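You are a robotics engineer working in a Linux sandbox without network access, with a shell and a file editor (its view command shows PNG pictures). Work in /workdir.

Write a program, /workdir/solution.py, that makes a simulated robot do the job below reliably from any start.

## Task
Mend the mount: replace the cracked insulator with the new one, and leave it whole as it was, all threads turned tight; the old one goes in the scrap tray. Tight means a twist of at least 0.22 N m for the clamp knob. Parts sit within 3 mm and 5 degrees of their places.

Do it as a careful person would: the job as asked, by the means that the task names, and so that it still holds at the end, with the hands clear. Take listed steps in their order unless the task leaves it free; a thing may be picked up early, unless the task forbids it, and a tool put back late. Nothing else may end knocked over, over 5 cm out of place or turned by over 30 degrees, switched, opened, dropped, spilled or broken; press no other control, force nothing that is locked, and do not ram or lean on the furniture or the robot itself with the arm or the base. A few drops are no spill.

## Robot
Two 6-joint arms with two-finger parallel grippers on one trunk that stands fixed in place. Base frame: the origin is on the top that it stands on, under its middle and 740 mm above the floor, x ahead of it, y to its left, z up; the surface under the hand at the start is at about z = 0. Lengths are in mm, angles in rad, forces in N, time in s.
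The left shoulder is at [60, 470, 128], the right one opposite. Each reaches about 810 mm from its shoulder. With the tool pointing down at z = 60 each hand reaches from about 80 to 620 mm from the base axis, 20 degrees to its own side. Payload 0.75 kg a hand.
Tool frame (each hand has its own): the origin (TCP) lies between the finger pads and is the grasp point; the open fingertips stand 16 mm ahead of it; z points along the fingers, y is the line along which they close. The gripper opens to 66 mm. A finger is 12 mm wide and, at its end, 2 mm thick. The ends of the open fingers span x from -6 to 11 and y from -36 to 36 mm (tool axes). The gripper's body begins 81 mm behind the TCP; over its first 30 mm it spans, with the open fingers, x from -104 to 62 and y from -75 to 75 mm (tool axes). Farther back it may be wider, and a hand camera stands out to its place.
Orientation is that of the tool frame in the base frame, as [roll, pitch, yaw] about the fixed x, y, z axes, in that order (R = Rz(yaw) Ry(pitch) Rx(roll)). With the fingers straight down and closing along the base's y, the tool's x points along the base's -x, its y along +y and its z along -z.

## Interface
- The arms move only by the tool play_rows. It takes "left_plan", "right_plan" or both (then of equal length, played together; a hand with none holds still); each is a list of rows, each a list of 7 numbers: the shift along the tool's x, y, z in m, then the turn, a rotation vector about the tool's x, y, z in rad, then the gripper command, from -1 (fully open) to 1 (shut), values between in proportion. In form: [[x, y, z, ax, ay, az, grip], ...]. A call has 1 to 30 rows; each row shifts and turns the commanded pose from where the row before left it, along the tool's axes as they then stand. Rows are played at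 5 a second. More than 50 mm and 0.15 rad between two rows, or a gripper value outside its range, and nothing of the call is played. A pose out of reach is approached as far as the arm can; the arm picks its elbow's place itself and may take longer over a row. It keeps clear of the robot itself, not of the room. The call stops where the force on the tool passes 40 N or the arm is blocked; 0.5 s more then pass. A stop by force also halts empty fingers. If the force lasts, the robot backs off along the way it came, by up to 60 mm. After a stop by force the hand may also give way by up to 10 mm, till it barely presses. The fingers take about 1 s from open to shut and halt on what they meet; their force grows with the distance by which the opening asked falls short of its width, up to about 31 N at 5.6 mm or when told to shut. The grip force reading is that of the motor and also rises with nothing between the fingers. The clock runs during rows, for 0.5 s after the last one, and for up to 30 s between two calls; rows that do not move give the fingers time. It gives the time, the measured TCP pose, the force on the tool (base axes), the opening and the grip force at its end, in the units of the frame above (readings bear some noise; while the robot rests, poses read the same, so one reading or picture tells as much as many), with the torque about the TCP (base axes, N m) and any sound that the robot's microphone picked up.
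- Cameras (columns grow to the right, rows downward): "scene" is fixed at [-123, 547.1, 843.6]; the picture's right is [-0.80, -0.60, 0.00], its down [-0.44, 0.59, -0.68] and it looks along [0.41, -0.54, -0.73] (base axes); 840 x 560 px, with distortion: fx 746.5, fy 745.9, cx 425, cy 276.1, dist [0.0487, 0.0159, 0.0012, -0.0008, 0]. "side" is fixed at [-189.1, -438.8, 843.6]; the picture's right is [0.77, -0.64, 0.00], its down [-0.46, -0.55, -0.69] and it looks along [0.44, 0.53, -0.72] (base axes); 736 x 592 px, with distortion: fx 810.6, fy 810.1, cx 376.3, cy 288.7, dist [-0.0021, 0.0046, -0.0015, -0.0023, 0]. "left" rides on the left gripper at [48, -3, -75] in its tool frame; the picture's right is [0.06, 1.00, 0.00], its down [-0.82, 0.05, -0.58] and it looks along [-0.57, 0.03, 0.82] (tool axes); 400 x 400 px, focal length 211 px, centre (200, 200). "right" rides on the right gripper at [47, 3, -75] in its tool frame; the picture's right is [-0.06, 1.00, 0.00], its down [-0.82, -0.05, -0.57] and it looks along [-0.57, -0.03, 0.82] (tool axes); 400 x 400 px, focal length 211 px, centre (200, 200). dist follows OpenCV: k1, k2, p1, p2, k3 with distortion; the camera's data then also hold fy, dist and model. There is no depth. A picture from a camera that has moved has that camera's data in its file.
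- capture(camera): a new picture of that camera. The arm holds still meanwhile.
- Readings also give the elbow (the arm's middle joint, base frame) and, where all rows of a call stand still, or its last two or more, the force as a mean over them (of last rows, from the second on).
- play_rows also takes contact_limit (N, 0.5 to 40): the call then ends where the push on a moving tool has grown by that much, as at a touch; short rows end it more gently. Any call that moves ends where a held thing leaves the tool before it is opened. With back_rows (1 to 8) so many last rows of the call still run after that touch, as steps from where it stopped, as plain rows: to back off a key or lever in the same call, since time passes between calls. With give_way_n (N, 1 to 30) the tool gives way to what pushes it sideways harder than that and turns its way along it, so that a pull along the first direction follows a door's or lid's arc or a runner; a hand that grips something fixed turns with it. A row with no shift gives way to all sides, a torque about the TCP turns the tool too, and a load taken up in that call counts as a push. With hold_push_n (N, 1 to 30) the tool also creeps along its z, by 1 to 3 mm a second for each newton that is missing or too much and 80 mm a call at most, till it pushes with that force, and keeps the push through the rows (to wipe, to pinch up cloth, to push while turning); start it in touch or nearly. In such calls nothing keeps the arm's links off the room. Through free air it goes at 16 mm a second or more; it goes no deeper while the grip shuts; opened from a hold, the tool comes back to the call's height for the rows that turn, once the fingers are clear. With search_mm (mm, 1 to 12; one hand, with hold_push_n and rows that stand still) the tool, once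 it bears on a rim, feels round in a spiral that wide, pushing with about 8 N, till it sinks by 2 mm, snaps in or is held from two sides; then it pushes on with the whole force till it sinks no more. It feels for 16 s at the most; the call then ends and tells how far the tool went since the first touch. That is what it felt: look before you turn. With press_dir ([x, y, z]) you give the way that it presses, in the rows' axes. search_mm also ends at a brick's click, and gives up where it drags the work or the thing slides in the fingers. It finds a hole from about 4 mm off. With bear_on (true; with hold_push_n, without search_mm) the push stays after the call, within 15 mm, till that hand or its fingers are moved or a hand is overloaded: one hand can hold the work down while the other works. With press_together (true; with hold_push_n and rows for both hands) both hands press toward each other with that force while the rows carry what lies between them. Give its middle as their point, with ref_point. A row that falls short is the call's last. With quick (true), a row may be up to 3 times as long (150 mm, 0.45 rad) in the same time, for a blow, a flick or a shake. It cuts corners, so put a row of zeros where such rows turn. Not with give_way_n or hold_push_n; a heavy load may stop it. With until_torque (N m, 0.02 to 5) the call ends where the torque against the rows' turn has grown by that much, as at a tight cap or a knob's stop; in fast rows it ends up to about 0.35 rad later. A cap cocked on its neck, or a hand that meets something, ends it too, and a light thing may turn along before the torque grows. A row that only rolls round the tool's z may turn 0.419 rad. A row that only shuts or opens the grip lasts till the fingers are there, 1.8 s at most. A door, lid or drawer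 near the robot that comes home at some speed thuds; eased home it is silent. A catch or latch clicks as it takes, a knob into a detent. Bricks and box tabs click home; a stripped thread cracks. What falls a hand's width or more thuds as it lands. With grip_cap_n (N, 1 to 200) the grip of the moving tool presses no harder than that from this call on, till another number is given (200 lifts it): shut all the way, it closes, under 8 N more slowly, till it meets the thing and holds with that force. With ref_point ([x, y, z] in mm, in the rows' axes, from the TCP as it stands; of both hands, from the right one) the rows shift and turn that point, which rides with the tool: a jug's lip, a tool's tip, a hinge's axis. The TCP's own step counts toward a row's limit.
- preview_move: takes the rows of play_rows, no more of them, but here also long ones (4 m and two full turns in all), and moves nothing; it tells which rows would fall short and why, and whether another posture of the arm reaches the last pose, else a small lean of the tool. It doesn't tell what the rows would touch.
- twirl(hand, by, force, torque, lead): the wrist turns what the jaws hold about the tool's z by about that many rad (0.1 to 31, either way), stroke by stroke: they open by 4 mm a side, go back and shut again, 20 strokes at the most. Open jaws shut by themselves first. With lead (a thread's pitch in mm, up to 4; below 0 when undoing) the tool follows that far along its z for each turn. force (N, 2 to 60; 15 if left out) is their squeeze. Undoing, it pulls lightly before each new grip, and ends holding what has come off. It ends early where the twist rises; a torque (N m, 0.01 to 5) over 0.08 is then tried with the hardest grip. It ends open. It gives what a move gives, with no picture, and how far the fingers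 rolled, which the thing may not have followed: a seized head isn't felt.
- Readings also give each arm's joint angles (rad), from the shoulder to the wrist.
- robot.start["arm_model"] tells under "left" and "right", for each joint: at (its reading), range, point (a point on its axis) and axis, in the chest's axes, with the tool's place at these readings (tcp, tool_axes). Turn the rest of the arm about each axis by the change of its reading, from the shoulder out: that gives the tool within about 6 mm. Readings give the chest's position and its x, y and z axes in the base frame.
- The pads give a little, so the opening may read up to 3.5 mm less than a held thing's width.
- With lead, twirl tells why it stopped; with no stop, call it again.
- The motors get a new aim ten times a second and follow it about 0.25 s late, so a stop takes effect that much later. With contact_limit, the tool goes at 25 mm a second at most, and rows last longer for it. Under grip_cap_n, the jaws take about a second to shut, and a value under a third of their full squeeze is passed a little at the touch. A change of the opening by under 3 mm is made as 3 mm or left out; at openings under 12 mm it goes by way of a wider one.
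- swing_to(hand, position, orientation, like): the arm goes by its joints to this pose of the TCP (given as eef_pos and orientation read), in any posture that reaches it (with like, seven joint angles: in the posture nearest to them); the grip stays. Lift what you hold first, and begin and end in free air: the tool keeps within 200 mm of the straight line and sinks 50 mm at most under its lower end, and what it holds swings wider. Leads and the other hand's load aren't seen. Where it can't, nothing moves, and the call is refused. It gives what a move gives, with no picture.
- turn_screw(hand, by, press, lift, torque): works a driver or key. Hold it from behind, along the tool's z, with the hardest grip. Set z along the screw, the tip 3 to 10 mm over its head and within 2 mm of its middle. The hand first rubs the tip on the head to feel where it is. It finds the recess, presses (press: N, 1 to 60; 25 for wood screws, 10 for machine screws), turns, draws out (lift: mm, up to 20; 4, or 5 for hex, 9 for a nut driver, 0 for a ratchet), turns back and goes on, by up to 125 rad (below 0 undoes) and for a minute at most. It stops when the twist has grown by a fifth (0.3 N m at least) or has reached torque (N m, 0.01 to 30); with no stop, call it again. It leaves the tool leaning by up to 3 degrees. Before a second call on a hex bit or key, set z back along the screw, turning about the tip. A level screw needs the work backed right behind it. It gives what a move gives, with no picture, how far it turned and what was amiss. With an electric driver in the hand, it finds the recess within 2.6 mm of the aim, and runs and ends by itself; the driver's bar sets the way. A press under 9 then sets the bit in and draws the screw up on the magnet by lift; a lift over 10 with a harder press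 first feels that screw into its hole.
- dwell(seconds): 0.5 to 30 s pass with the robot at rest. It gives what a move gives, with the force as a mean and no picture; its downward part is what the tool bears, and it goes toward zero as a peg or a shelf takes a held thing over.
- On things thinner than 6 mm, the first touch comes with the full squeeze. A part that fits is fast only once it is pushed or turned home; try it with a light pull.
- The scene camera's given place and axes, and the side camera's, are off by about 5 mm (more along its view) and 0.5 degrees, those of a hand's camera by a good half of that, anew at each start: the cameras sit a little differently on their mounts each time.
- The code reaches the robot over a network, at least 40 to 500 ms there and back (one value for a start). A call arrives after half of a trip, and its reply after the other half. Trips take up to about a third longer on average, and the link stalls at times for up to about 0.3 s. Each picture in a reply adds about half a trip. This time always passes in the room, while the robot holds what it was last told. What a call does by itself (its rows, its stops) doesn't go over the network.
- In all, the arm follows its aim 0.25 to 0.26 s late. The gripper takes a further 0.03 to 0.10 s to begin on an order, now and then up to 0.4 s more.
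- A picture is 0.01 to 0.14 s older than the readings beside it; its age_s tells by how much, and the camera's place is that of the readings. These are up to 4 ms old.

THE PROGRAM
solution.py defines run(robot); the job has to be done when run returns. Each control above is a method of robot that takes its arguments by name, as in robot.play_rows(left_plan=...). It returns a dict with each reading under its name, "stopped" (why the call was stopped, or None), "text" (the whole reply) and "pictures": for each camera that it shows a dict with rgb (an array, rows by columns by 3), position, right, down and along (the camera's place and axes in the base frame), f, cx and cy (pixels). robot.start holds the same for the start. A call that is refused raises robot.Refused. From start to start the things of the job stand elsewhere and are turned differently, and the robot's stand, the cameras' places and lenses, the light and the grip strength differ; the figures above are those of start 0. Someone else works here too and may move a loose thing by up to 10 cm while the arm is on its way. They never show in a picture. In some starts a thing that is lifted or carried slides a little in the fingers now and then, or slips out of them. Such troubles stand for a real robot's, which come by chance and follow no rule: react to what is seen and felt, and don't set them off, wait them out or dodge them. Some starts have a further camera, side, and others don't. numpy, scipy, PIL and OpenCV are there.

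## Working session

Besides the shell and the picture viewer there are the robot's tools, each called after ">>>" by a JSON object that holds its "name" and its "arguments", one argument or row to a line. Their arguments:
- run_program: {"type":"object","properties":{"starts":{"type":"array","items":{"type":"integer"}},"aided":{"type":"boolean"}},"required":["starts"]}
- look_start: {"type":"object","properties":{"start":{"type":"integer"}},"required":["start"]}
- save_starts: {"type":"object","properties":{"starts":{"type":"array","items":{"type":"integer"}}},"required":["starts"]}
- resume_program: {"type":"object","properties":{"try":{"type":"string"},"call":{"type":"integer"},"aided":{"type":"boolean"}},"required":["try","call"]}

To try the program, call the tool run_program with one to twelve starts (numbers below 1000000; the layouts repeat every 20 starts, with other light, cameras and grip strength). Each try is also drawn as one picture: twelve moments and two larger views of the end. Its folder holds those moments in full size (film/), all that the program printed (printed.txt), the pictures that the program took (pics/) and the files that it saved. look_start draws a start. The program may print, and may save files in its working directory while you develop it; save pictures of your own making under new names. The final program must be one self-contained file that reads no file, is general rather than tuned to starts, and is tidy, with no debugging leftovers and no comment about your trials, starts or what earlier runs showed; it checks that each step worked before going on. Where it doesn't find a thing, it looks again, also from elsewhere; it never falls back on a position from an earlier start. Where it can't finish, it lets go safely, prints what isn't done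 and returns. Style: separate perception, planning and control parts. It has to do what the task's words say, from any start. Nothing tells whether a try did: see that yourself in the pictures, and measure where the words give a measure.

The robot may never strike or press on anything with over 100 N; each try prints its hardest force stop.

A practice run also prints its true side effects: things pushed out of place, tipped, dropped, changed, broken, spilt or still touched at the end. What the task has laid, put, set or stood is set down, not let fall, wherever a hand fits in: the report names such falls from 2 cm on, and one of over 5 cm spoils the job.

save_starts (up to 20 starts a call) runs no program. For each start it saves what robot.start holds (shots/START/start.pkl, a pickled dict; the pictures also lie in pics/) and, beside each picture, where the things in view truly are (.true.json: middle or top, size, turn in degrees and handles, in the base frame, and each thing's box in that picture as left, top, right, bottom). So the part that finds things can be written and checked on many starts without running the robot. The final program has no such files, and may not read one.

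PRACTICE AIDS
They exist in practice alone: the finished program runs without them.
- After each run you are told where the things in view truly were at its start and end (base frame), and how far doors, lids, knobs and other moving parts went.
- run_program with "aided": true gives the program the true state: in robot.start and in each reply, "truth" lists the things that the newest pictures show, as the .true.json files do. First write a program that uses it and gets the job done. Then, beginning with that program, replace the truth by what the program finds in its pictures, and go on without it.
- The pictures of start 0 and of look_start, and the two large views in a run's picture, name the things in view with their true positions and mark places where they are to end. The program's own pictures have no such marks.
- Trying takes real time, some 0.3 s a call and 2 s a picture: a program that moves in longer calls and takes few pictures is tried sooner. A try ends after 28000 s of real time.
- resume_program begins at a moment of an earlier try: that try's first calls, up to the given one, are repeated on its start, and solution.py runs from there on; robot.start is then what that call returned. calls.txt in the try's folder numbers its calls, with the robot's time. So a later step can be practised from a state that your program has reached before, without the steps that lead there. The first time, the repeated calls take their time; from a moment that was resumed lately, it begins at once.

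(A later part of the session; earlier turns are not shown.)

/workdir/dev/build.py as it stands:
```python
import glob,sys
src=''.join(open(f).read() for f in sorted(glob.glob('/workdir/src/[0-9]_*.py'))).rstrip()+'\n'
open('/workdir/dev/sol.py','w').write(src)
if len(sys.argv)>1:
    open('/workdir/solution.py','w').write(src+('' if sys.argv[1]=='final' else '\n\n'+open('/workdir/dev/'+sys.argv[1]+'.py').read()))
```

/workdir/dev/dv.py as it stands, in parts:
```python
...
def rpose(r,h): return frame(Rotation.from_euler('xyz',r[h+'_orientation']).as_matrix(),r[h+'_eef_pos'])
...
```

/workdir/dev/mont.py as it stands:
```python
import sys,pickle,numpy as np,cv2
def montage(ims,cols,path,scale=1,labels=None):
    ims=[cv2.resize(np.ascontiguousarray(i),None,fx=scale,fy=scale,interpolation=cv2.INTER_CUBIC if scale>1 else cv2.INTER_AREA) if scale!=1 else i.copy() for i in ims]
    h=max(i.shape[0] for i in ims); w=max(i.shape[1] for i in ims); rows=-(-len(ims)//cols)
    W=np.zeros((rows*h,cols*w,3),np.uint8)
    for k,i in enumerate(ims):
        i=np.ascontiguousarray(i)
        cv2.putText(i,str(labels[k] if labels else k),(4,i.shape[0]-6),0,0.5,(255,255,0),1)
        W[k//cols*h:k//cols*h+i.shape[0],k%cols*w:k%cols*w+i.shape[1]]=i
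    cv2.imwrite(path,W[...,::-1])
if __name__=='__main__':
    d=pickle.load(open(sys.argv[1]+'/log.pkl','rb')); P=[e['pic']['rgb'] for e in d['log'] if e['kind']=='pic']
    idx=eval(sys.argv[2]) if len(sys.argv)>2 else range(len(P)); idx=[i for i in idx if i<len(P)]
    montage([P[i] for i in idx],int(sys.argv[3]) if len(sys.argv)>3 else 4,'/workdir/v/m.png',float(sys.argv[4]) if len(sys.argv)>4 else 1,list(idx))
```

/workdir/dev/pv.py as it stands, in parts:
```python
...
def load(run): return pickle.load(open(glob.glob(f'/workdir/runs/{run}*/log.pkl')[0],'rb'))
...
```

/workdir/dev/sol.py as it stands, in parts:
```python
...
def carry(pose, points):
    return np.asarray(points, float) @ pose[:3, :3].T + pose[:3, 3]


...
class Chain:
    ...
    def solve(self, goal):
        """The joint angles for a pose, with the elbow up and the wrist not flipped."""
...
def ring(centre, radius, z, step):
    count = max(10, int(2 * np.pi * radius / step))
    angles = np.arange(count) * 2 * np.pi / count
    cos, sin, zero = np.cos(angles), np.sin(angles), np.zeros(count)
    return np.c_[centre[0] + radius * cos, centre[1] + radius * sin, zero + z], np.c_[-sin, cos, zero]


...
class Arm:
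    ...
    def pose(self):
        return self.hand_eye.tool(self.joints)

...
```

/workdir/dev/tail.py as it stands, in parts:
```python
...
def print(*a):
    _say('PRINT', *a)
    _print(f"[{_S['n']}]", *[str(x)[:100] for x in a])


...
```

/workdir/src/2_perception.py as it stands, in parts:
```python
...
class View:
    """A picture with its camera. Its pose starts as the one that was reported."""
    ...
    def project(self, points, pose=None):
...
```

View /workdir/start0/pics/000_scene.png

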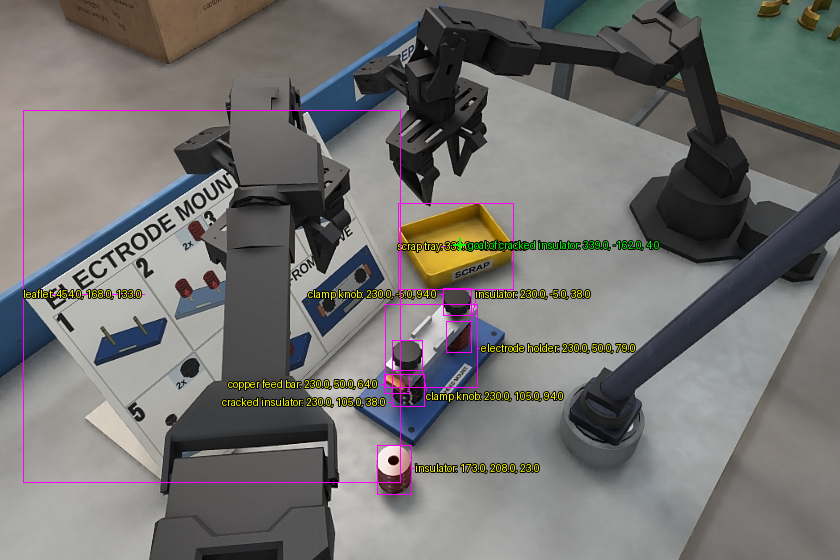

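View /workdir/start0/pics/000_side.png

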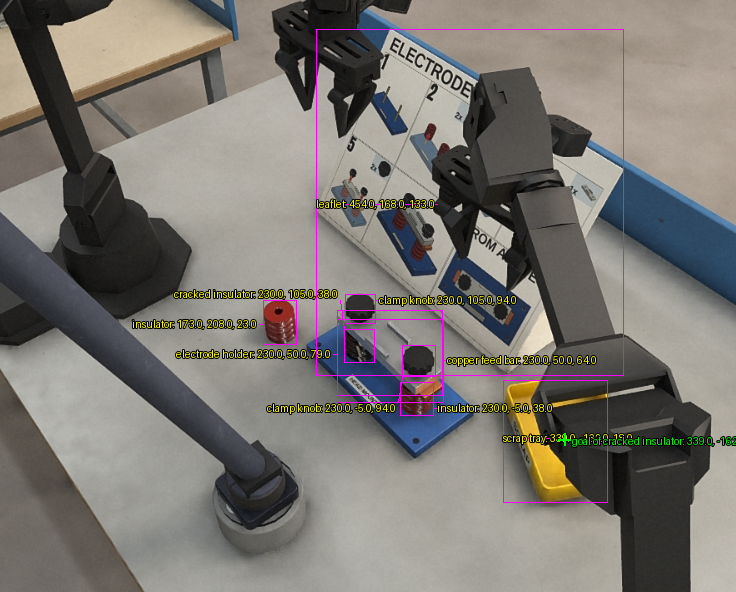

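```bash
cd /workdir && ls; ls runs | tail -15; ls runs/018_start8; ls dev; cat dev/pv.py; cat dev/dv.py; cat dev/tr.sh; nproc
```

```text
dev
pics
runs
shots
solution.py
src
start0
tools_list.py
v
017_start7
017_start8
017_start9
018_start10
018_start11
018_start12
018_start13
018_start14
018_start15
018_start16
018_start17
018_start18
018_start19
018_start8
018_start9
calls.txt
film
film.png
log.pkl
pics
printed.txt
solution.py
trace.txt
__pycache__
an1.py
an10.py
an11.py
an2.py
an3.py
an4.py
an5.py
an6.py
an7.py
an8.py
an9.py
build.py
dv.py
keep_014.py
lib0.py
m0.py
mont.py
pv.py
rect.py
sol.py
t1.py
t2.py
t3.py
t4.py
tail.py
tr.sh
vis0.py
x1.py
# usage: pv.py run n1 n2 ... [z=..]: pictures of these calls with the believed edges
from dv import *
import sys
SH={'mount':PLATE,'clamp knob':KNOB,'insulator':SOUND_INSULATOR,'new insulator':SOUND_INSULATOR,'cracked insulator':CRACKED_INSULATOR,'feed bar':BAR,'holder':HOLDER,'scrap tray':TRAY}
def load(run): return pickle.load(open(glob.glob(f'/workdir/runs/{run}*/log.pkl')[0],'rb'))
def entry(d,n):
    e=[e for e in d['log'] if e['n']==n][0]
    v=View(list(e['r']['pictures'].values())[0])
    if 'view_pose' in e: v.pose=e['view_pose']; v.hide_fingers(e['X'],e['width'])
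    return e,v,[Thing(a,SH[a],p) for a,p in e.get('things',[])]
if __name__=='__main__':
    ims=[];d=None;z=1.5;raw=False
    for a in sys.argv[1:]:
        if '_' in a: d=load(a)
        elif a.startswith('z='): z=float(a[2:])
        elif a=='raw': raw=not raw
        else:
            e,v,T=entry(d,int(a)); ims.append(overlay(v,[] if raw else T,z))
    h=max(i.shape[0] for i in ims); w=max(i.shape[1] for i in ims); c=min(len(ims),max(1,1300//w))
    out=np.zeros((h*((len(ims)+c-1)//c),w*c,3),np.uint8)
    for k,i in enumerate(ims): out[k//c*h:k//c*h+i.shape[0],k%c*w:k%c*w+i.shape[1]]=i
    cv2.imwrite('/workdir/v/m.png',out[...,::-1])
import sys; sys.path.insert(0,'/workdir/dev')
import pickle,json,glob,time
from sol import *
from mont import montage
f_=lambda v,p=1:' '.join(f'{x:6.{p}f}' for x in v)
def rpose(r,h): return frame(Rotation.from_euler('xyz',r[h+'_orientation']).as_matrix(),r[h+'_eef_pos'])
def truth(i):
    seen={}
    for f in glob.glob(f'/workdir/shots/{i}/pics/*.true.json'):
        for t in json.load(open(f))['things']:
            if 'centre' in t: seen[(t['name'],tuple(t['centre']))]=t
    return list(seen.values())
def overlay(view,things,z=2,others=()):
    im=cv2.resize(np.clip(view.colour,0,255).astype(np.uint8),None,fx=z,fy=z,interpolation=cv2.INTER_CUBIC)
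    m=cv2.resize(view.open,None,fx=z,fy=z,interpolation=cv2.INTER_NEAREST); im[(cv2.dilate(m,np.ones((2,2),np.uint8))-m)>0]=(255,0,255)
    for t in things:
        for u in predict_edges(view,t,[o for o in [*things,*others] if o is not t])[1]:
            cv2.circle(im,tuple(int(round(x)) for x in (u+.5)*z-.5),1,(0,255,0),-1)
    return im
def stack(M,knobs=(-55,55),holder=True,bar=True,cracked=True):
    S=[Thing('ins',SOUND_INSULATOR,M@shift(0,-55,15))]+[Thing('knob',KNOB,M@shift(0,y,82)) for y in knobs]
    if cracked: S.append(Thing('cr',CRACKED_INSULATOR,M@shift(0,55,15)))
    if bar: S.append(Thing('bar',BAR,M@shift(0,0,60)))
    if holder: S.append(Thing('holder',HOLDER,M@shift(0,0,68)))
    return S
#!/bin/bash
# usage: tr.sh run [from] [to]
grep -v -E '\] *(travel|withdraw)' /workdir/runs/$1*/trace.txt | sed 's/   */ /g' | awk -v a=${2:-0} -v b=${3:-99999} '{ if (match($0,/^\[ *[0-9]+\]/)) { n=substr($0,2,RLENGTH-2)+0 } if (n>=a && n<=b) print }' | cut -c1-230
2
```

```bash
cd /workdir/dev && cat > an12.py <<'E'
from dv import *
def ray(v,p):
    x=(np.array(p,float)-v.centre)/v.focal
    r=least_squares(lambda q: v.project(carry(v.pose,np.r_[q,1]*100))-p, x).x
    return v.pose[:3,:3]@np.r_[r,1]
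s=pickle.load(open('/workdir/shots/0/start.pkl','rb'))
A,B=View(s['pictures']['scene']),View(s['pictures']['side'])
nA=np.cross(ray(A,(615,402)),ray(A,(835,192))); nB=np.cross(ray(B,(255,462)),ray(B,(2,238)))
for z in (50,100,200,300,400,500):
    M=np.array([nA[:2],nB[:2]]); b=np.array([nA@A.eye-nA[2]*z,nB@B.eye-nB[2]*z]); print(z,np.linalg.solve(M,b))
ims=[]
for i in (0,3,8,19):
    s=pickle.load(open(f'/workdir/shots/{i}/start.pkl','rb'))
    for c in ('scene','side'):
        if c not in s['pictures']: continue
        v=View(s['pictures'][c]); im=np.clip(v.colour,0,255).astype(np.uint8).copy()
        for (cx,cy),r,z in [((0,0),50,0),((0,0),50,40),((0,0),40,80),((0,0),30,110)]+[((0,0),22,z) for z in (150,250,350,450)]:
            for u in v.project(ring((cx,cy),r,z,4)[0]): cv2.circle(im,tuple(int(x) for x in u),1,(0,255,0),-1)
        ims.append(cv2.resize(im,(630,460)))
ims=ims[:6]
out=np.vstack([np.hstack(ims[k:k+2]) for k in range(0,len(ims)-1,2)])
cv2.imwrite('/workdir/v/m.png',out[...,::-1])
E
python build.py; python an12.py
```

```text
50 [12.56660255 80.25336148]
100 [-2.89017761 68.44501897]
200 [-33.80373793  44.82833396]
300 [-64.71729825  21.21164895]
400 [-95.63085857  -2.40503606]
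500 [-126.54441888  -26.02172107]
```

View /workdir/v/m.png

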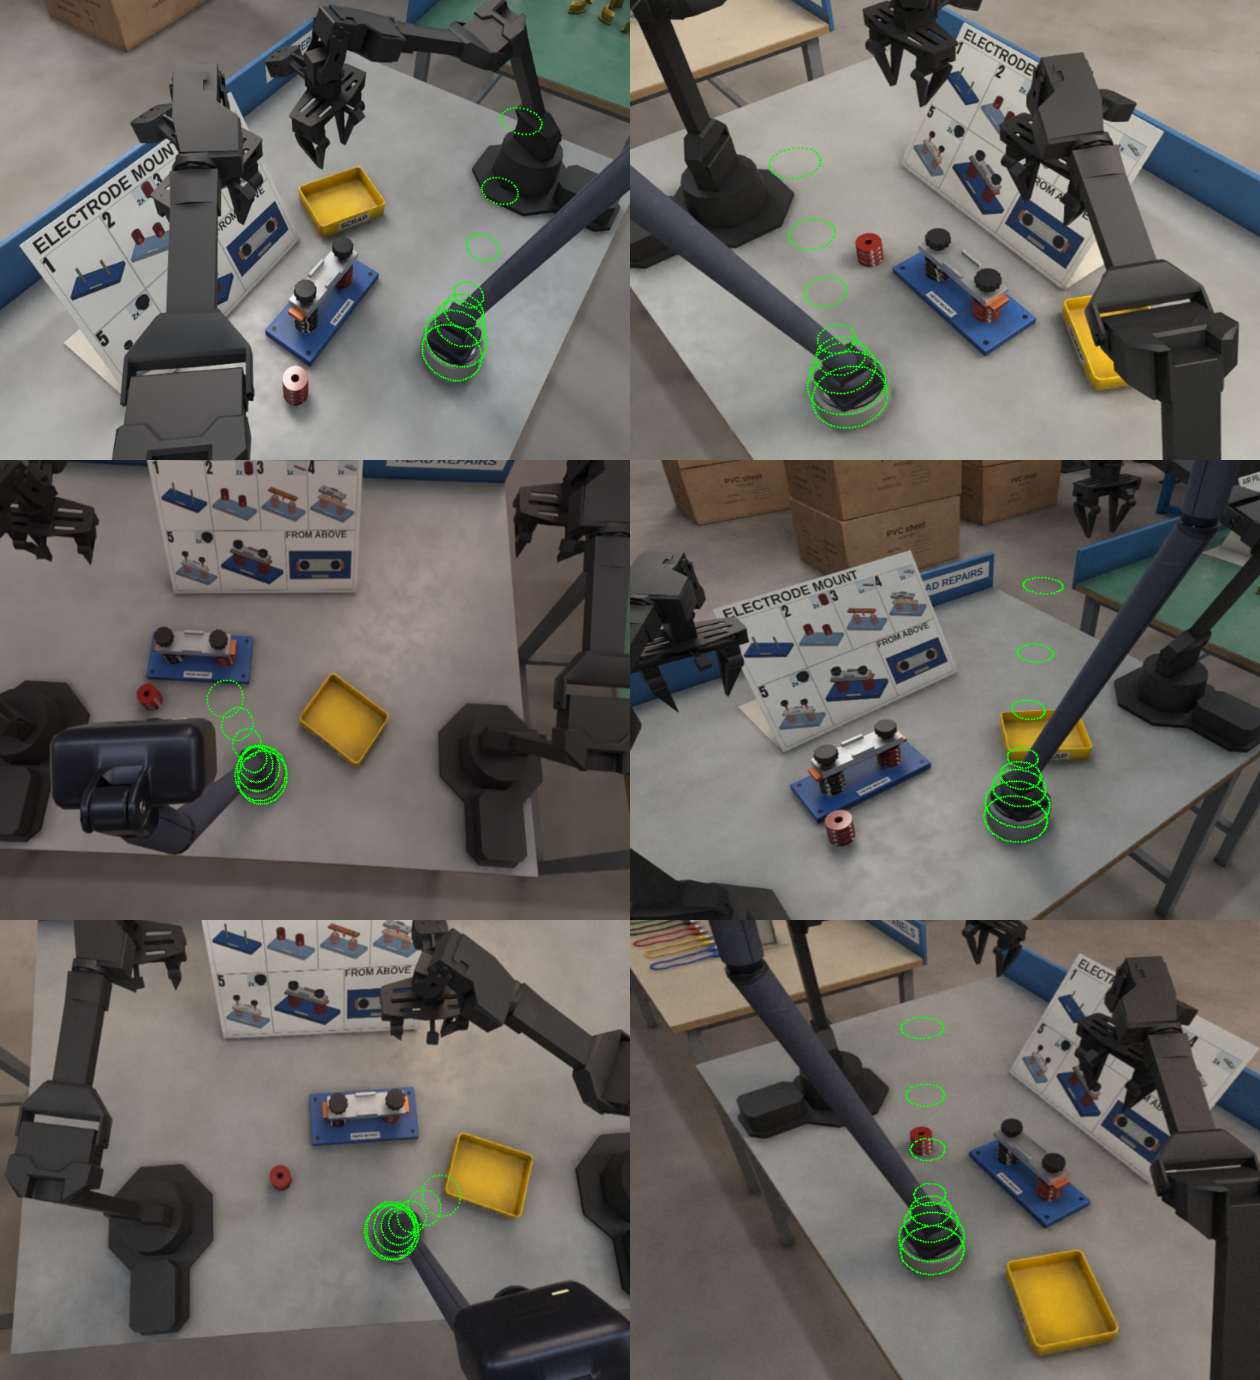

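```bash
cd /workdir/dev && cat > an12.py <<'E'
from dv import *
def ray(v,p):
    x=(np.array(p,float)-v.centre)/v.focal
    r=least_squares(lambda q: v.project(carry(v.pose,np.r_[q,1]*100))-p, x).x
    return v.pose[:3,:3]@np.r_[r,1]
s=pickle.load(open('/workdir/shots/0/start.pkl','rb'))
A,B=View(s['pictures']['scene']),View(s['pictures']['side'])
nA=np.cross(ray(A,(615,402)),ray(A,(835,192))); nB=np.cross(ray(B,(255,462)),ray(B,(2,238)))
for z in (50,100,200,300,400,500):
    print(z,[(n@v.eye-n[2]*z)/n[0] for n,v in ((nA,A),(nB,B))])
ims=[]
for i in (0,3,8,19):
    s=pickle.load(open(f'/workdir/shots/{i}/start.pkl','rb'))
    for c in ('scene','side'):
        if c not in s['pictures']: continue
        v=View(s['pictures'][c]); im=np.clip(v.colour,0,255).astype(np.uint8).copy()
        im=cv2.resize(im,None,fx=2.5,fy=2.5,interpolation=cv2.INTER_CUBIC)
        for (cx,cy),r,z in [((0,0),47,0),((0,0),47,38),((0,0),40,65),((-5,0),28,105)]+[((-(z-65)*.45,0),22,z) for z in (150,200,250)]:
            for u in v.project(ring((cx,cy),r,z,6)[0]): cv2.circle(im,tuple(int(x) for x in (u+.5)*2.5),1,(0,255,0),-1)
        u=(v.project(np.array([-20,0,110.]))*2.5).astype(int)
        im=np.pad(im,((300,300),(300,300),(0,0)))
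        ims.append(im[u[1]+80:u[1]+520,u[0]+80:u[0]+520])
ims=ims[:6]
out=np.vstack([np.hstack(ims[k:k+3]) for k in range(0,len(ims)-1,3)])
cv2.imwrite('/workdir/v/m.png',out[...,::-1])
E
python an12.py
```

```text
50 [np.float64(-0.8971065603525434), np.float64(23.132960657533566)]
100 [np.float64(-14.372859562225061), np.float64(6.121464617441863)]
200 [np.float64(-41.3243655659701), np.float64(-27.901527462741544)]
300 [np.float64(-68.27587156971514), np.float64(-61.92451954292495)]
400 [np.float64(-95.22737757346017), np.float64(-95.94751162310835)]
500 [np.float64(-122.17888357720523), np.float64(-129.97050370329177)]
```

View /workdir/v/m.png

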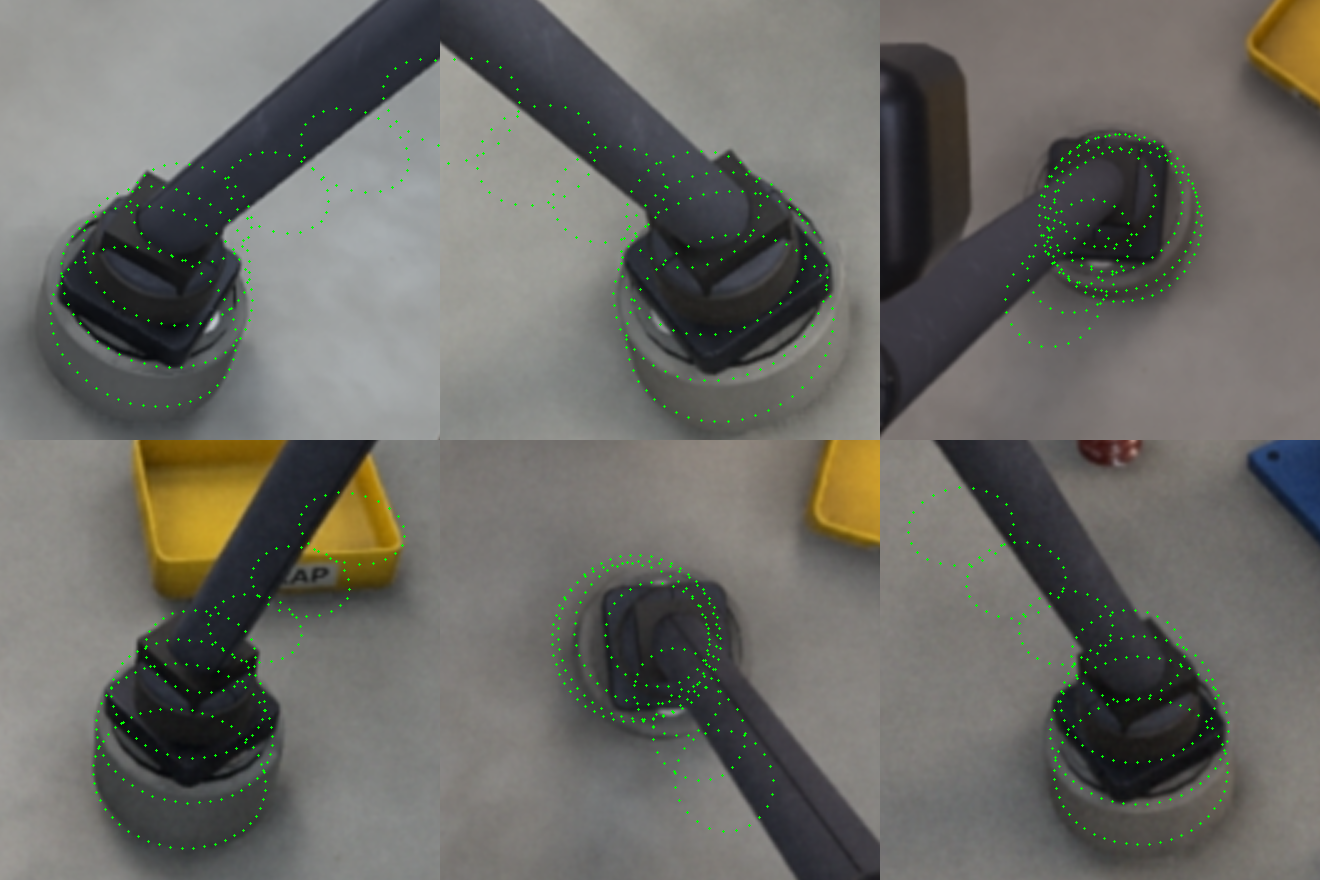

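```bash
cd /workdir && grep -l "left the tool" runs/*/trace.txt runs/*/calls.txt 2>/dev/null | sort | head -30; echo; for r in runs/01[5-8]*; do n=$(grep -c "left the tool" $r/trace.txt); [ "$n" != 0 ] && { echo "== $r"; grep -B3 -A2 "left the tool" $r/trace.txt | sed 's/   */ /g' | cut -c1-260; }; done; tail -20 runs/018_start9/printed.txt; head -5 runs/018_start9/calls.txt
```

```text
runs/017_start1/trace.txt
runs/017_start4/trace.txt
runs/017_start5/trace.txt
runs/017_start7/trace.txt
runs/017_start8/trace.txt
runs/017_start9/trace.txt
runs/018_start12/trace.txt
runs/018_start8/trace.txt

== runs/015_start6
== runs/016_start0
== runs/016_start1
== runs/016_start2
== runs/016_start3
== runs/016_start4
== runs/016_start5
== runs/017_start1
[ 43] roll 5.40 (294.9 49.3 108.2 yaw 93 lean 0.5) F 1 1 0 T [0.18, 0.3, -0.07] w 35.7
[ 44] press (294.9 49.3 114.2 yaw 93 lean 0.5) e 0.0 0.4 -3.7 | 0.4 0.2 0.4 F -4 6 -22 w 35.3
[ 45] press (294.9 49.3 119.2 yaw 93 lean 0.5) e -0.1 1.2 -6.3 | 0.6 0.3 0.4 F -3 6 -26 w 35.1
[ 47] !! stopped in row 3 (left hand): the held thing left the tool; the commanded pose is now the measured one | None | []
[ 47] SLIP scene from (294.4 52.9 100.3 yaw 0 lean 1.8) now 284.5 53.9 143.6 clamp knob [280.0, 155.0, 94.0] tilt 0 [82.0, 106.0] -90.0
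[ 47] SLIP scene from (294.4 52.9 100.3 yaw 0 lean 1.8) now 284.5 53.9 143.6 clamp knob [280.0, 45.0, 99.0] tilt 0 [87.0, 111.0] 49.0
[ 47] SLIP left from (294.4 52.9 100.3 yaw 0 lean 1.8) now 284.5 53.9 143.6 clamp knob [280.0, 155.0, 94.0] tilt 0 [82.0, 106.0] -90.0
[ 47] SLIP left from (294.4 52.9 100.3 yaw 0 lean 1.8) now 284.5 53.9 143.6 clamp knob [280.0, 45.0, 99.0] tilt 0 [87.0, 111.0] 49.0
[ 47] RAISED Setback the left hand was stopped: stopped in row 3 (left hand): the held thing left the tool; the commanded pose is now the measured one
[ 47] PRINT Setback: the left hand was stopped: stopped in row 3 (left hand): the held thing left the tool; the commanded pose is now the measured one.
[ 47] get_clear
[ 49] take_off clamp knob
== runs/017_start4
[ 33] press (231.0 97.1 111.7 yaw 89 lean 0.4) e 0.1 0.9 -3.7 | 0.4 0.1 0.3 F 2 -3 -20 w 35.1
[ 34] press (231.0 97.1 116.7 yaw 89 lean 0.4) e 0.1 1.2 -7.9 | 0.6 0.1 0.2 F 0 0 -25 w 35.1
[ 35] press (231.0 97.1 121.7 yaw 89 lean 0.4) e 0.3 1.8 -10.1 | 1.0 0.4 0.3 F 0 2 -32 w 35.1
[ 41] !! stopped in row 1 (left hand): the held thing left the tool; the commanded pose is now the measured one | None | []
[ 41] SLIP scene from (231.4 101.9 102.8 yaw 0 lean 2.7) now 223.4 81.1 155.2 clamp knob [230.0, 205.0, 94.0] tilt 0 [82.0, 106.0] -90.0
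[ 41] SLIP scene from (231.4 101.9 102.8 yaw 0 lean 2.7) now 223.4 81.1 155.2 clamp knob [230.0, 95.0, 97.0] tilt 0 [85.0, 109.0] 164.0
[ 41] SLIP left from (231.4 101.9 102.8 yaw 0 lean 2.7) now 223.4 81.1 155.2 clamp knob [230.0, 205.0, 94.0] tilt 0 [82.0, 106.0] -90.0
[ 41] SLIP left from (231.4 101.9 102.8 yaw 0 lean 2.7) now 223.4 81.1 155.2 clamp knob [230.0, 95.0, 97.0] tilt 0 [85.0, 109.0] 164.0
[ 41] RAISED Setback the left hand was stopped: stopped in row 1 (left hand): the held thing left the tool; the commanded pose is now the measured one
[ 41] PRINT Setback: the left hand was stopped: stopped in row 1 (left hand): the held thing left the tool; the commanded pose is now the measured one.
[ 41] get_clear
[ 43] take_off clamp knob
== runs/017_start5
[104] press (229.5 200.8 115.7 yaw 96 lean 0.3) e -0.0 1.3 -3.2 | 0.5 0.3 0.1 F -1 0 -26 w 36.3
[105] press (229.5 200.8 120.7 yaw 96 lean 0.3) e -0.1 1.2 -7.2 | 0.7 0.4 0.2 F 3 -3 -24 w 36.0
[106] press (229.5 200.8 125.7 yaw 96 lean 0.3) e -0.1 1.8 -9.4 | 1.1 0.6 0.2 F 3 -3 -26 w 36.0
[110] !! stopped in row 2 (left hand): the held thing left the tool; the commanded pose is now the measured one | None | []
[110] SLIP scene from (228.8 205.8 104.4 yaw 0 lean 3.0) now 230.2 206.0 144.0 clamp knob [230.0, 205.0, 99.0] tilt 0 [87.0, 111.0] 65.0
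[110] SLIP scene from (228.8 205.8 104.4 yaw 0 lean 3.0) now 230.2 206.0 144.0 clamp knob [112.0, 199.0, 12.0] tilt 0 [0.0, 24.0] 141.0
[110] SLIP left from (228.8 205.8 104.4 yaw 0 lean 3.0) now 230.2 206.0 144.0 clamp knob [230.0, 205.0, 99.0] tilt 0 [87.0, 111.0] 65.0
[110] SLIP left from (228.8 205.8 104.4 yaw 0 lean 3.0) now 230.2 206.0 144.0 clamp knob [112.0, 199.0, 12.0] tilt 0 [0.0, 24.0] 141.0
[110] RAISED Setback the left hand was stopped: stopped in row 2 (left hand): the held thing left the tool; the commanded pose is now the measured one
[110] PRINT Setback: the left hand was stopped: stopped in row 2 (left hand): the held thing left the tool; the commanded pose is now the measured one.
[110] get_clear
[112] take_off clamp knob
== runs/017_start7
[494] reach (230.9 102.5 128.2 yaw 90 lean 0.4) n=5 e 0.4 0.4 0.8 | 0.0 -0.0 0.0 F 3 -2 19 w 34.6
[495] look left (230.8 102.4 128.8 yaw 90 lean 0.4) mount 1.00/83 d -0.2 0.1 0.0 | -0.1 0.0 -0.0
 clamp knob 0.80/40 d -0.5 -0.7 -4.6 | -0.1 0.0 -0.0 grasp -2.2 0.0 38.4 at (231.0 104.8 90.4 yaw 30 lean 0.2) TRUE 231.2 105.7 foot 89.0 tilt 0
[499] !! stopped in row 4 (left hand): the held thing left the tool; the commanded pose is now the measured one | None | []
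[499] SLIP scene from (231.5 105.7 91.4 yaw 30 lean 0.3) now 235.1 104.8 139.6 clamp knob [230.0, 105.0, 101.0] tilt 0 [89.0, 113.0] -16.0
[499] SLIP scene from (231.5 105.7 91.4 yaw 30 lean 0.3) now 235.1 104.8 139.6 clamp knob [230.0, -5.0, 94.0] tilt 0 [82.0, 106.0] 73.0
[499] SLIP left from (231.5 105.7 91.4 yaw 30 lean 0.3) now 235.1 104.8 139.6 clamp knob [230.0, 105.0, 101.0] tilt 0 [89.0, 113.0] -16.0
[499] SLIP left from (231.5 105.7 91.4 yaw 30 lean 0.3) now 235.1 104.8 139.6 clamp knob [230.0, -5.0, 94.0] tilt 0 [82.0, 106.0] 73.0
[499] RAISED Setback the left hand was stopped: stopped in row 4 (left hand): the held thing left the tool; the commanded pose is now the measured one
[499] PRINT Setback: the left hand was stopped: stopped in row 4 (left hand): the held thing left the tool; the commanded pose is now the measured one.
[499] get_clear
[501] screw_on clamp knob
== runs/017_start8
[ 50] RAISED Setback the right hand was stopped: stopped in row 5 (right hand): the force on the tool passed its limit at 40 N (the readings are from after the stop); the commanded pose is now the measured one
[ 50] PRINT Setback: the right hand was stopped: stopped in row 5 (right hand): the force on the tool passed its limit at 40 N (the readings are from after the stop); the commanded pose is now the measured one.
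[ 50] get_clear
[ 51] !! stopped in row 2 (right hand): the held thing left the tool; the commanded pose is now the measured one | None | ['stops so far: 1, the hardest at 40 N']
[ 51] SLIP scene from (214.7 -23.4 106.2 yaw -19 lean 1.4) now 223.7 -5.1 131.6 clamp knob [230.0, 105.0, 94.0] tilt 0 [82.0, 106.0] -90.0
[ 51] SLIP scene from (214.7 -23.4 106.2 yaw -19 lean 1.4) now 223.7 -5.1 131.6 clamp knob [230.0, -5.0, 98.0] tilt 0 [86.0, 110.0] 102.0
== runs/017_start9
[ 53] roll 5.40 (284.9 -51.7 110.2 yaw -144 lean 0.2) F -2 -3 -1 T [-0.05, -0.13, -0.05] w 35.9
[ 54] press (284.9 -51.7 116.2 yaw -144 lean 0.2) e -0.6 -0.5 -2.2 | -0.3 0.3 0.3 F -1 -2 -23 w 35.4
[ 55] press (284.9 -51.7 121.2 yaw -144 lean 0.2) e -1.0 -1.0 -5.0 | -0.6 0.4 0.0 F -2 -4 -28 w 35.1
[ 57] !! stopped in row 3 (right hand): the held thing left the tool; the commanded pose is now the measured one | None | []
[ 57] SLIP scene from (281.5 -54.6 100.6 yaw 0 lean 1.8) now 278.7 -53.1 145.1 clamp knob [280.0, 55.0, 94.0] tilt 0 [82.0, 106.0] -90.0
[ 57] SLIP scene from (281.5 -54.6 100.6 yaw 0 lean 1.8) now 278.7 -53.1 145.1 clamp knob [280.0, -55.0, 99.0] tilt 0 [87.0, 111.0] 52.0
[ 57] SLIP right from (281.5 -54.6 100.6 yaw 0 lean 1.8) now 278.7 -53.1 145.1 clamp knob [280.0, 55.0, 94.0] tilt 0 [82.0, 106.0] -90.0
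[ 57] SLIP right from (281.5 -54.6 100.6 yaw 0 lean 1.8) now 278.7 -53.1 145.1 clamp knob [280.0, -55.0, 99.0] tilt 0 [87.0, 111.0] 52.0
[ 57] RAISED Setback the right hand was stopped: stopped in row 3 (right hand): the held thing left the tool; the commanded pose is now the measured one
[ 57] PRINT Setback: the right hand was stopped: stopped in row 3 (right hand): the held thing left the tool; the commanded pose is now the measured one.
[ 57] get_clear
[ 59] take_off clamp knob
== runs/018_start12
 feed bar 1.00/179 d 0.0 -1.0 1.3 | -0.4 0.0 0.0 grasp -1.5 0.0 15.8 at (229.5 53.7 101.9 yaw -0 lean 0.6) TRUE 229.2 53.8 foot 101.0 tilt 1
[145] park left
[145] travel left (61.9 197.3 85.8 yaw -90 lean 0.5)
[147] !! stopped in row 8 (left hand): the held thing left the tool; the commanded pose is now the measured one | None | ['heard: thud']
[147] RAISED Setback the left hand was stopped: stopped in row 8 (left hand): the held thing left the tool; the commanded pose is now the measured one
[147] PRINT Setback: the left hand was stopped: stopped in row 8 (left hand): the held thing left the tool; the commanded pose is now the measured one.
[147] get_clear
[149] take_off feed bar
--
[216] confirm True feed bar 1.00/130 d -2.8 2.3 0.4 | -0.2 0.0 0.1 (109.2 116.0 0.4 yaw -12 lean 0.2) TRUE 229.2 53.8 foot 108.0 tilt 1
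[219] look left (109.2 116.1 21.5 yaw 77 lean 0.3) NO mount 1.00/16 d 0.2 0.0 0.2 | -0.0 0.0 -0.0
[219] confirm True feed bar 1.00/157 d 0.0 0.3 0.4 | -0.3 0.0 -0.0 (109.3 116.3 0.4 yaw -12 lean 0.3) TRUE 229.2 53.8 foot 108.0 tilt 1
[222] !! stopped in row 5 (left hand): the held thing left the tool; the commanded pose is now the measured one | None | []
[222] RAISED Setback the left hand was stopped: stopped in row 5 (left hand): the held thing left the tool; the commanded pose is now the measured one
[222] PRINT Setback: the left hand was stopped: stopped in row 5 (left hand): the held thing left the tool; the commanded pose is now the measured one.
[222] get_clear
[225] put_on feed bar
== runs/018_start8
 holder 0.97/202 d 0.0 0.6 0.6 | -0.2 0.7 0.0 grasp 0.2 0.0 17.1 at (220.7 33.9 103.0 yaw -0 lean 0.9) TRUE 220.7 33.5 foot 103.0 tilt 0
[140] park left
[140] travel left (325.7 219.7 87.1 yaw -90 lean 1.0)
[142] !! stopped in row 6 (left hand): the held thing left the tool; the commanded pose is now the measured one | None | []
[142] RAISED Setback the left hand was stopped: stopped in row 6 (left hand): the held thing left the tool; the commanded pose is now the measured one
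[142] PRINT Setback: the left hand was stopped: stopped in row 6 (left hand): the held thing left the tool; the commanded pose is now the measured one.
[142] get_clear
[146] take_off holder
[19] [0.78 0.18]
[249] Setback: the feed bar is not where it was.
[447] Setback: the clamp knob does not take its thread.
[528] The clamp knob is tight: the wrist reads 0.43 N m.
[607] The clamp knob is tight: the wrist reads 0.47 N m.
[610] calls 610 cpu 66
1 0.1 s capture
2 4.2 s play_rows
3 4.3 s capture
4 9.2 s play_rows
5 9.4 s capturegrep: runs/015_start6/trace.txt: No such file or directory
grep: runs/015_start6/trace.txt: No such file or directory
grep: runs/016_start0/trace.txt: No such file or directory
grep: runs/016_start0/trace.txt: No such file or directory
grep: runs/016_start1/trace.txt: No such file or directory
grep: runs/016_start1/trace.txt: No such file or directory
grep: runs/016_start2/trace.txt: No such file or directory
grep: runs/016_start2/trace.txt: No such file or directory
grep: runs/016_start3/trace.txt: No such file or directory
grep: runs/016_start3/trace.txt: No such file or directory
grep: runs/016_start4/trace.txt: No such file or directory
grep: runs/016_start4/trace.txt: No such file or directory
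grep: runs/016_start5/trace.txt: No such file or directory
grep: runs/016_start5/trace.txt: No such file or directory
```

```bash
cd /workdir && grep -n "force on the tool" runs/018_start18/trace.txt | head -3 | cut -c1-100; dev/tr.sh 018_start18 128 165; for r in runs/018*; do echo $r $(grep -A1 "look" $r/trace.txt | grep -E "^ +(NO )?feed bar" | awk '{for(i=1;i<=NF;i++) if($i=="grasp") printf "%s ", $(i+3)}'); done
```

```text
103:[164]       !! stopped in row 6 (left hand): the force on the tool passed its limit at 48 N (the
[128] look left (238.9 43.4 134.9 yaw -90 lean 0.0) mount 1.00/172 d -1.7 -0.1 -0.1 | -0.1 0.1 0.1
[132] look left (235.7 42.9 88.8 yaw -90 lean 0.0) mount 1.00/175 d -0.1 -0.2 0.2 | -0.0 0.1 -0.1
[136] look left (236.4 44.2 117.6 yaw -90 lean 1.4) mount 0.98/54 d -0.1 0.1 -0.2 | -0.1 -0.1 -0.1
 holder 0.96/202 d -0.1 -0.3 0.7 | -0.3 1.0 -0.2 grasp -0.1 -0.1 15.7 at (236.2 44.4 102.0 yaw -0 lean 1.7) TRUE 235.7 44.1 foot 100.0 tilt 1
[136] park left
[140] look left (49.6 222.5 86.6 yaw -120 lean 1.2) NO mount 0.00/0 d 0.0 0.0 0.0 | 0.0 0.0 0.0
 holder 0.89/187 d 0.1 -0.6 -0.2 | -0.4 -0.5 -0.3 grasp -0.8 0.0 15.8 at (49.6 221.8 70.8 yaw -30 lean 0.7) TRUE 49.6 222.0 foot 70.0 tilt 1
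[140] set_down left (50.0 220.0 0.0 yaw -30 lean 0.0)
[142] press (50.1 220.5 13.3 yaw -120 lean 1.1) e 0.2 -1.0 4.5 | -0.2 0.3 -0.6 F -0 4 28 w 41.6
[146] look left (49.0 217.0 69.0 yaw -121 lean 0.1) NO mount 0.00/0 d 0.0 0.0 0.0 | 0.0 0.0 0.0
[146] confirm True holder 0.99/135 d 0.1 1.4 0.3 | -0.2 -0.0 0.4 (50.9 220.1 0.3 yaw -30 lean 0.2) TRUE 51.6 220.0 foot 0.0 tilt 0
[146] take_off feed bar
[146] pick left feed bar
[149] look left (237.5 43.6 134.5 yaw -90 lean 0.2) mount 0.99/197 d -1.0 0.0 -0.1 | -0.0 0.3 0.0
[152] look left (237.8 43.1 78.5 yaw -90 lean 0.3) mount 1.00/205 d -0.2 -0.5 0.2 | -0.0 -0.1 -0.0
[158] look left (236.0 44.7 114.8 yaw -90 lean 1.4) mount 1.00/106 d -0.1 0.3 0.1 | -0.1 0.0 -0.1
 feed bar 0.99/219 d 0.1 -0.4 0.3 | -0.3 0.2 -0.2 grasp -1.4 0.1 13.5 at (236.0 43.6 101.2 yaw 0 lean 0.7) TRUE 235.7 43.1 foot 100.0 tilt 1
[158] park left
[162] look left (228.0 305.7 82.7 yaw -30 lean 0.8) NO mount 0.00/0 d 0.0 0.0 0.0 | 0.0 0.0 0.0
 feed bar 0.86/194 d -0.1 -0.2 0.2 | -0.3 -0.2 0.0 grasp -1.6 -0.0 13.2 at (229.2 305.0 69.5 yaw 60 lean 0.4) TRUE 229.6 304.1 foot 70.0 tilt 0
[162] set_down left (230.0 304.0 0.0 yaw 60 lean 0.0)
[164] !! stopped in row 6 (left hand): the force on the tool passed its limit at 48 N (the readings are from after the stop); the commanded pose is now the measured one | None | ['stops so far: 1, the hardest at 48 N']
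[164] press (228.9 304.6 10.8 yaw -30 lean 1.2) e -0.3 -0.8 6.4 | -0.2 -0.3 -0.2 F -2 1 4 w 29.6
runs/018_start10 15.8 15.5
runs/018_start11 14.8 18.1 16.7 16.9 16.9 16.8 16.8 16.7
runs/018_start12 15.8 17.1 20.7 20.8 20.7
runs/018_start13 15.9 15.8 17.3 17.3 17.3 17.2 17.2 17.3
runs/018_start14 16.2 15.8 16.5 20.3 20.5 20.6 20.6
runs/018_start15 16.0 20.2 16.9 16.8 16.9 16.9
runs/018_start16
runs/018_start17 16.1 16.1 17.0 16.8 16.8 16.8
runs/018_start18 13.5 13.2
runs/018_start19
runs/018_start8 16.0 15.7
runs/018_start9 13.9 13.7 16.7 18.5 18.5 18.6 18.5 18.4
```

```bash
cd /workdir && dev/tr.sh 018_start10 150 200 | cut -c1-200
```

```text
[152] look left (59.3 149.2 86.2 yaw -29 lean 0.1) mount 0.90/70 d 2.4 -1.3 -0.2 | 0.3 0.2 -0.1
 feed bar 0.67/147 d 0.0 -0.2 0.3 | -0.3 -0.2 0.0 grasp -0.3 0.2 15.5 at (59.7 149.2 70.7 yaw 60 lean 0.6) TRUE 62.0 149.7 foot 70.0 tilt 0
[152] set_down left (62.0 148.0 0.0 yaw 60 lean 0.0)
[154] press (61.8 148.0 13.0 yaw -30 lean 0.5) e 0.8 -0.3 4.1 | -0.2 -0.1 0.1 F 2 2 20 w 29.4
[158] look left (62.5 146.2 56.1 yaw -29 lean 0.5) mount 0.97/96 d 1.2 0.2 -0.1 | -0.2 0.4 0.2
[158] confirm False feed bar 0.53/99 d -0.4 1.3 -0.5 | -0.2 0.1 0.1 (62.8 147.6 1.8 yaw 60 lean 0.3) TRUE 64.0 147.7 foot 0.0 tilt 0
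[158] RAISED Setback the feed bar does not stand where it was put
[158] PRINT Setback: the feed bar does not stand where it was put.
[158] get_clear
[161] take_off feed bar
[161] find feed bar
[163] look left (60.1 238.7 201.9 yaw -90 lean 0.4) mount 0.92/45 d -1.2 -1.7 -0.8 | -0.1 0.1 -0.1
[163] spot feed bar True (61.1 146.6 -0.3 yaw 60 lean 0.2) TRUE 64.0 147.7 foot 0.0 tilt 0
[163] scrap cracked insulator scrap tray
[163] pick left cracked insulator
[166] look left (275.6 159.9 136.3 yaw -90 lean 0.1) mount 0.99/259 d -0.2 0.3 0.1 | -0.1 0.0 0.1
[169] look left (274.3 160.9 61.4 yaw -90 lean 0.2) mount 0.96/301 d -0.0 -0.3 -0.3 | 0.0 -0.1 0.0
[173] look left (274.6 161.1 147.2 yaw -89 lean 0.4) mount 0.99/173 d -0.3 0.1 0.2 | -0.0 0.0 -0.0
 cracked insulator 0.77/101 d 0.1 -0.0 0.6 | 0.1 -0.6 -0.0 grasp -0.7 0.1 41.3 at (274.6 160.7 105.9 yaw 0 lean 0.4) TRUE 275.0 160.5 foot 105.0 tilt 0
[173] park left for_both=True
[176] look left (169.0 63.8 111.5 yaw -0 lean 0.3) mount 1.00/50 d -0.0 0.2 0.1 | -0.2 0.1 0.2
 cracked insulator 0.84/122 d -0.6 -0.2 0.4 | -1.0 0.8 0.0 grasp -0.8 -0.4 40.9 at (169.7 63.2 70.6 yaw 90 lean 1.1) TRUE 169.3 64.1 foot 70.0 tilt 0
[176] set_down left (170.0 64.0 -0.0 yaw 90 lean 0.0)
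[178] press (170.0 64.2 38.4 yaw -0 lean 1.2) e 0.1 0.2 2.6 | -0.1 0.0 0.3 F 1 0 10 w 40.0
[182] look left (169.2 63.0 92.8 yaw 1 lean 0.6) mount 0.96/168 d 1.4 0.0 -0.5 | -0.1 0.5 0.1
[182] confirm True cracked insulator 0.93/87 d 0.5 1.1 -0.3 | -0.9 -0.2 -0.0 (168.5 64.5 -0.3 yaw 90 lean 0.9) TRUE 169.3 64.1 foot 0.0 tilt 0
[182] pick right cracked insulator
[187] look right (165.8 66.1 89.9 yaw 15 lean 0.7) mount 0.96/192 d 1.3 -1.7 -2.0 | 0.1 -0.1 0.0
[187] confirm True cracked insulator 0.88/98 d -0.9 0.8 0.8 | -0.9 0.3 0.0 (167.7 63.5 0.8 yaw 90 lean 0.9) TRUE 169.3 64.1 foot 0.0 tilt 0
[190] look right (167.2 64.6 47.6 yaw 15 lean 0.9) mount 0.96/161 d 0.0 -0.2 0.4 | 0.1 -0.0 0.1
[190] confirm True cracked insulator 0.87/141 d 0.6 -0.2 0.3 | -0.9 -0.0 0.0 (167.9 64.2 0.3 yaw 90 lean 0.9) TRUE 169.3 64.1 foot 0.0 tilt 0
[194] look right (167.2 64.2 63.9 yaw 15 lean 0.9) mount 0.96/54 d -0.0 -0.4 -0.1 | 0.1 -0.1 -0.0
 cracked insulator 0.89/126 d -0.3 -0.1 -0.1 | -0.1 -0.0 -0.0 grasp -0.2 -0.3 43.1 at (168.1 63.6 20.8 yaw 90 lean 1.1) TRUE 169.3 64.1 foot 20.0 tilt 1
[197] look right (130.6 -98.0 138.3 yaw 60 lean 0.6) mount 0.95/138 d -0.1 3.6 1.1 | 0.2 -0.3 0.1
 cracked insulator 0.94/133 d 0.2 0.0 0.1 | 0.0 -0.2 -0.0 grasp -0.2 -0.1 43.0 at (130.7 -97.5 95.2 yaw 135 lean 0.7) TRUE 134.0 -96.1 foot 94.0 tilt 1
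[197] confirm True scrap tray 0.94/89 d -1.4 -1.1 1.9 | 0.0 0.0 -0.3 (129.2 -96.4 1.9 yaw 11 lean 0.0) TRUE 132.9 -94.1 foot 0.0 tilt 0
[197] set_down right (129.2 -96.4 4.0 yaw 135 lean 0.0)
[199] press (128.9 -96.4 44.5 yaw 60 lean 0.2) e 0.5 0.7 3.3 | 0.2 -0.2 0.0 F 0 1 15 w 38.7
```

```bash
cd /workdir/dev && cat > an13.py <<'E'
from dv import *
ims=[]
for i,c,h in ((0,'scene','right'),(0,'side','left'),(0,'side','right'),(8,'scene','right'),(3,'side','left'),(3,'scene','left')):
    s=pickle.load(open(f'/workdir/shots/{i}/start.pkl','rb'))
    v=View(s['pictures'][c]); T=rpose(s,h)
    im=np.clip((v.colour/255)**0.55*255,0,255).astype(np.uint8)
    im=cv2.resize(im,None,fx=1.7,fy=1.7,interpolation=cv2.INTER_CUBIC)
    for xs,ys,z,col in (((-30,30),(-75,75),-81,(0,255,0)),((-104,-45),(-26,26),-100,(255,255,0)),((30,62),(-26,26),-75,(255,0,0))):
        P=[(xs[0],ys[0],z),(xs[1],ys[0],z),(xs[1],ys[1],z),(xs[0],ys[1],z)]
        cv2.polylines(im,[((v.project(carry(T,P))+.5)*1.7).astype(np.int32)],True,col,1)
    u=(v.project(carry(T,(-20,0,-70)))*1.7).astype(int)
    im=np.pad(im,((400,400),(400,400),(0,0)))
    ims.append(im[u[1]+180:u[1]+620,u[0]+180:u[0]+620])
out=np.vstack([np.hstack(ims[k:k+3]) for k in range(0,len(ims)-1,3)])
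cv2.imwrite('/workdir/v/m2.png',out[...,::-1])
E
python an13.py; python pv.py z=1.05 018_start10 raw 152 158 163
```

```text
(no output)
```

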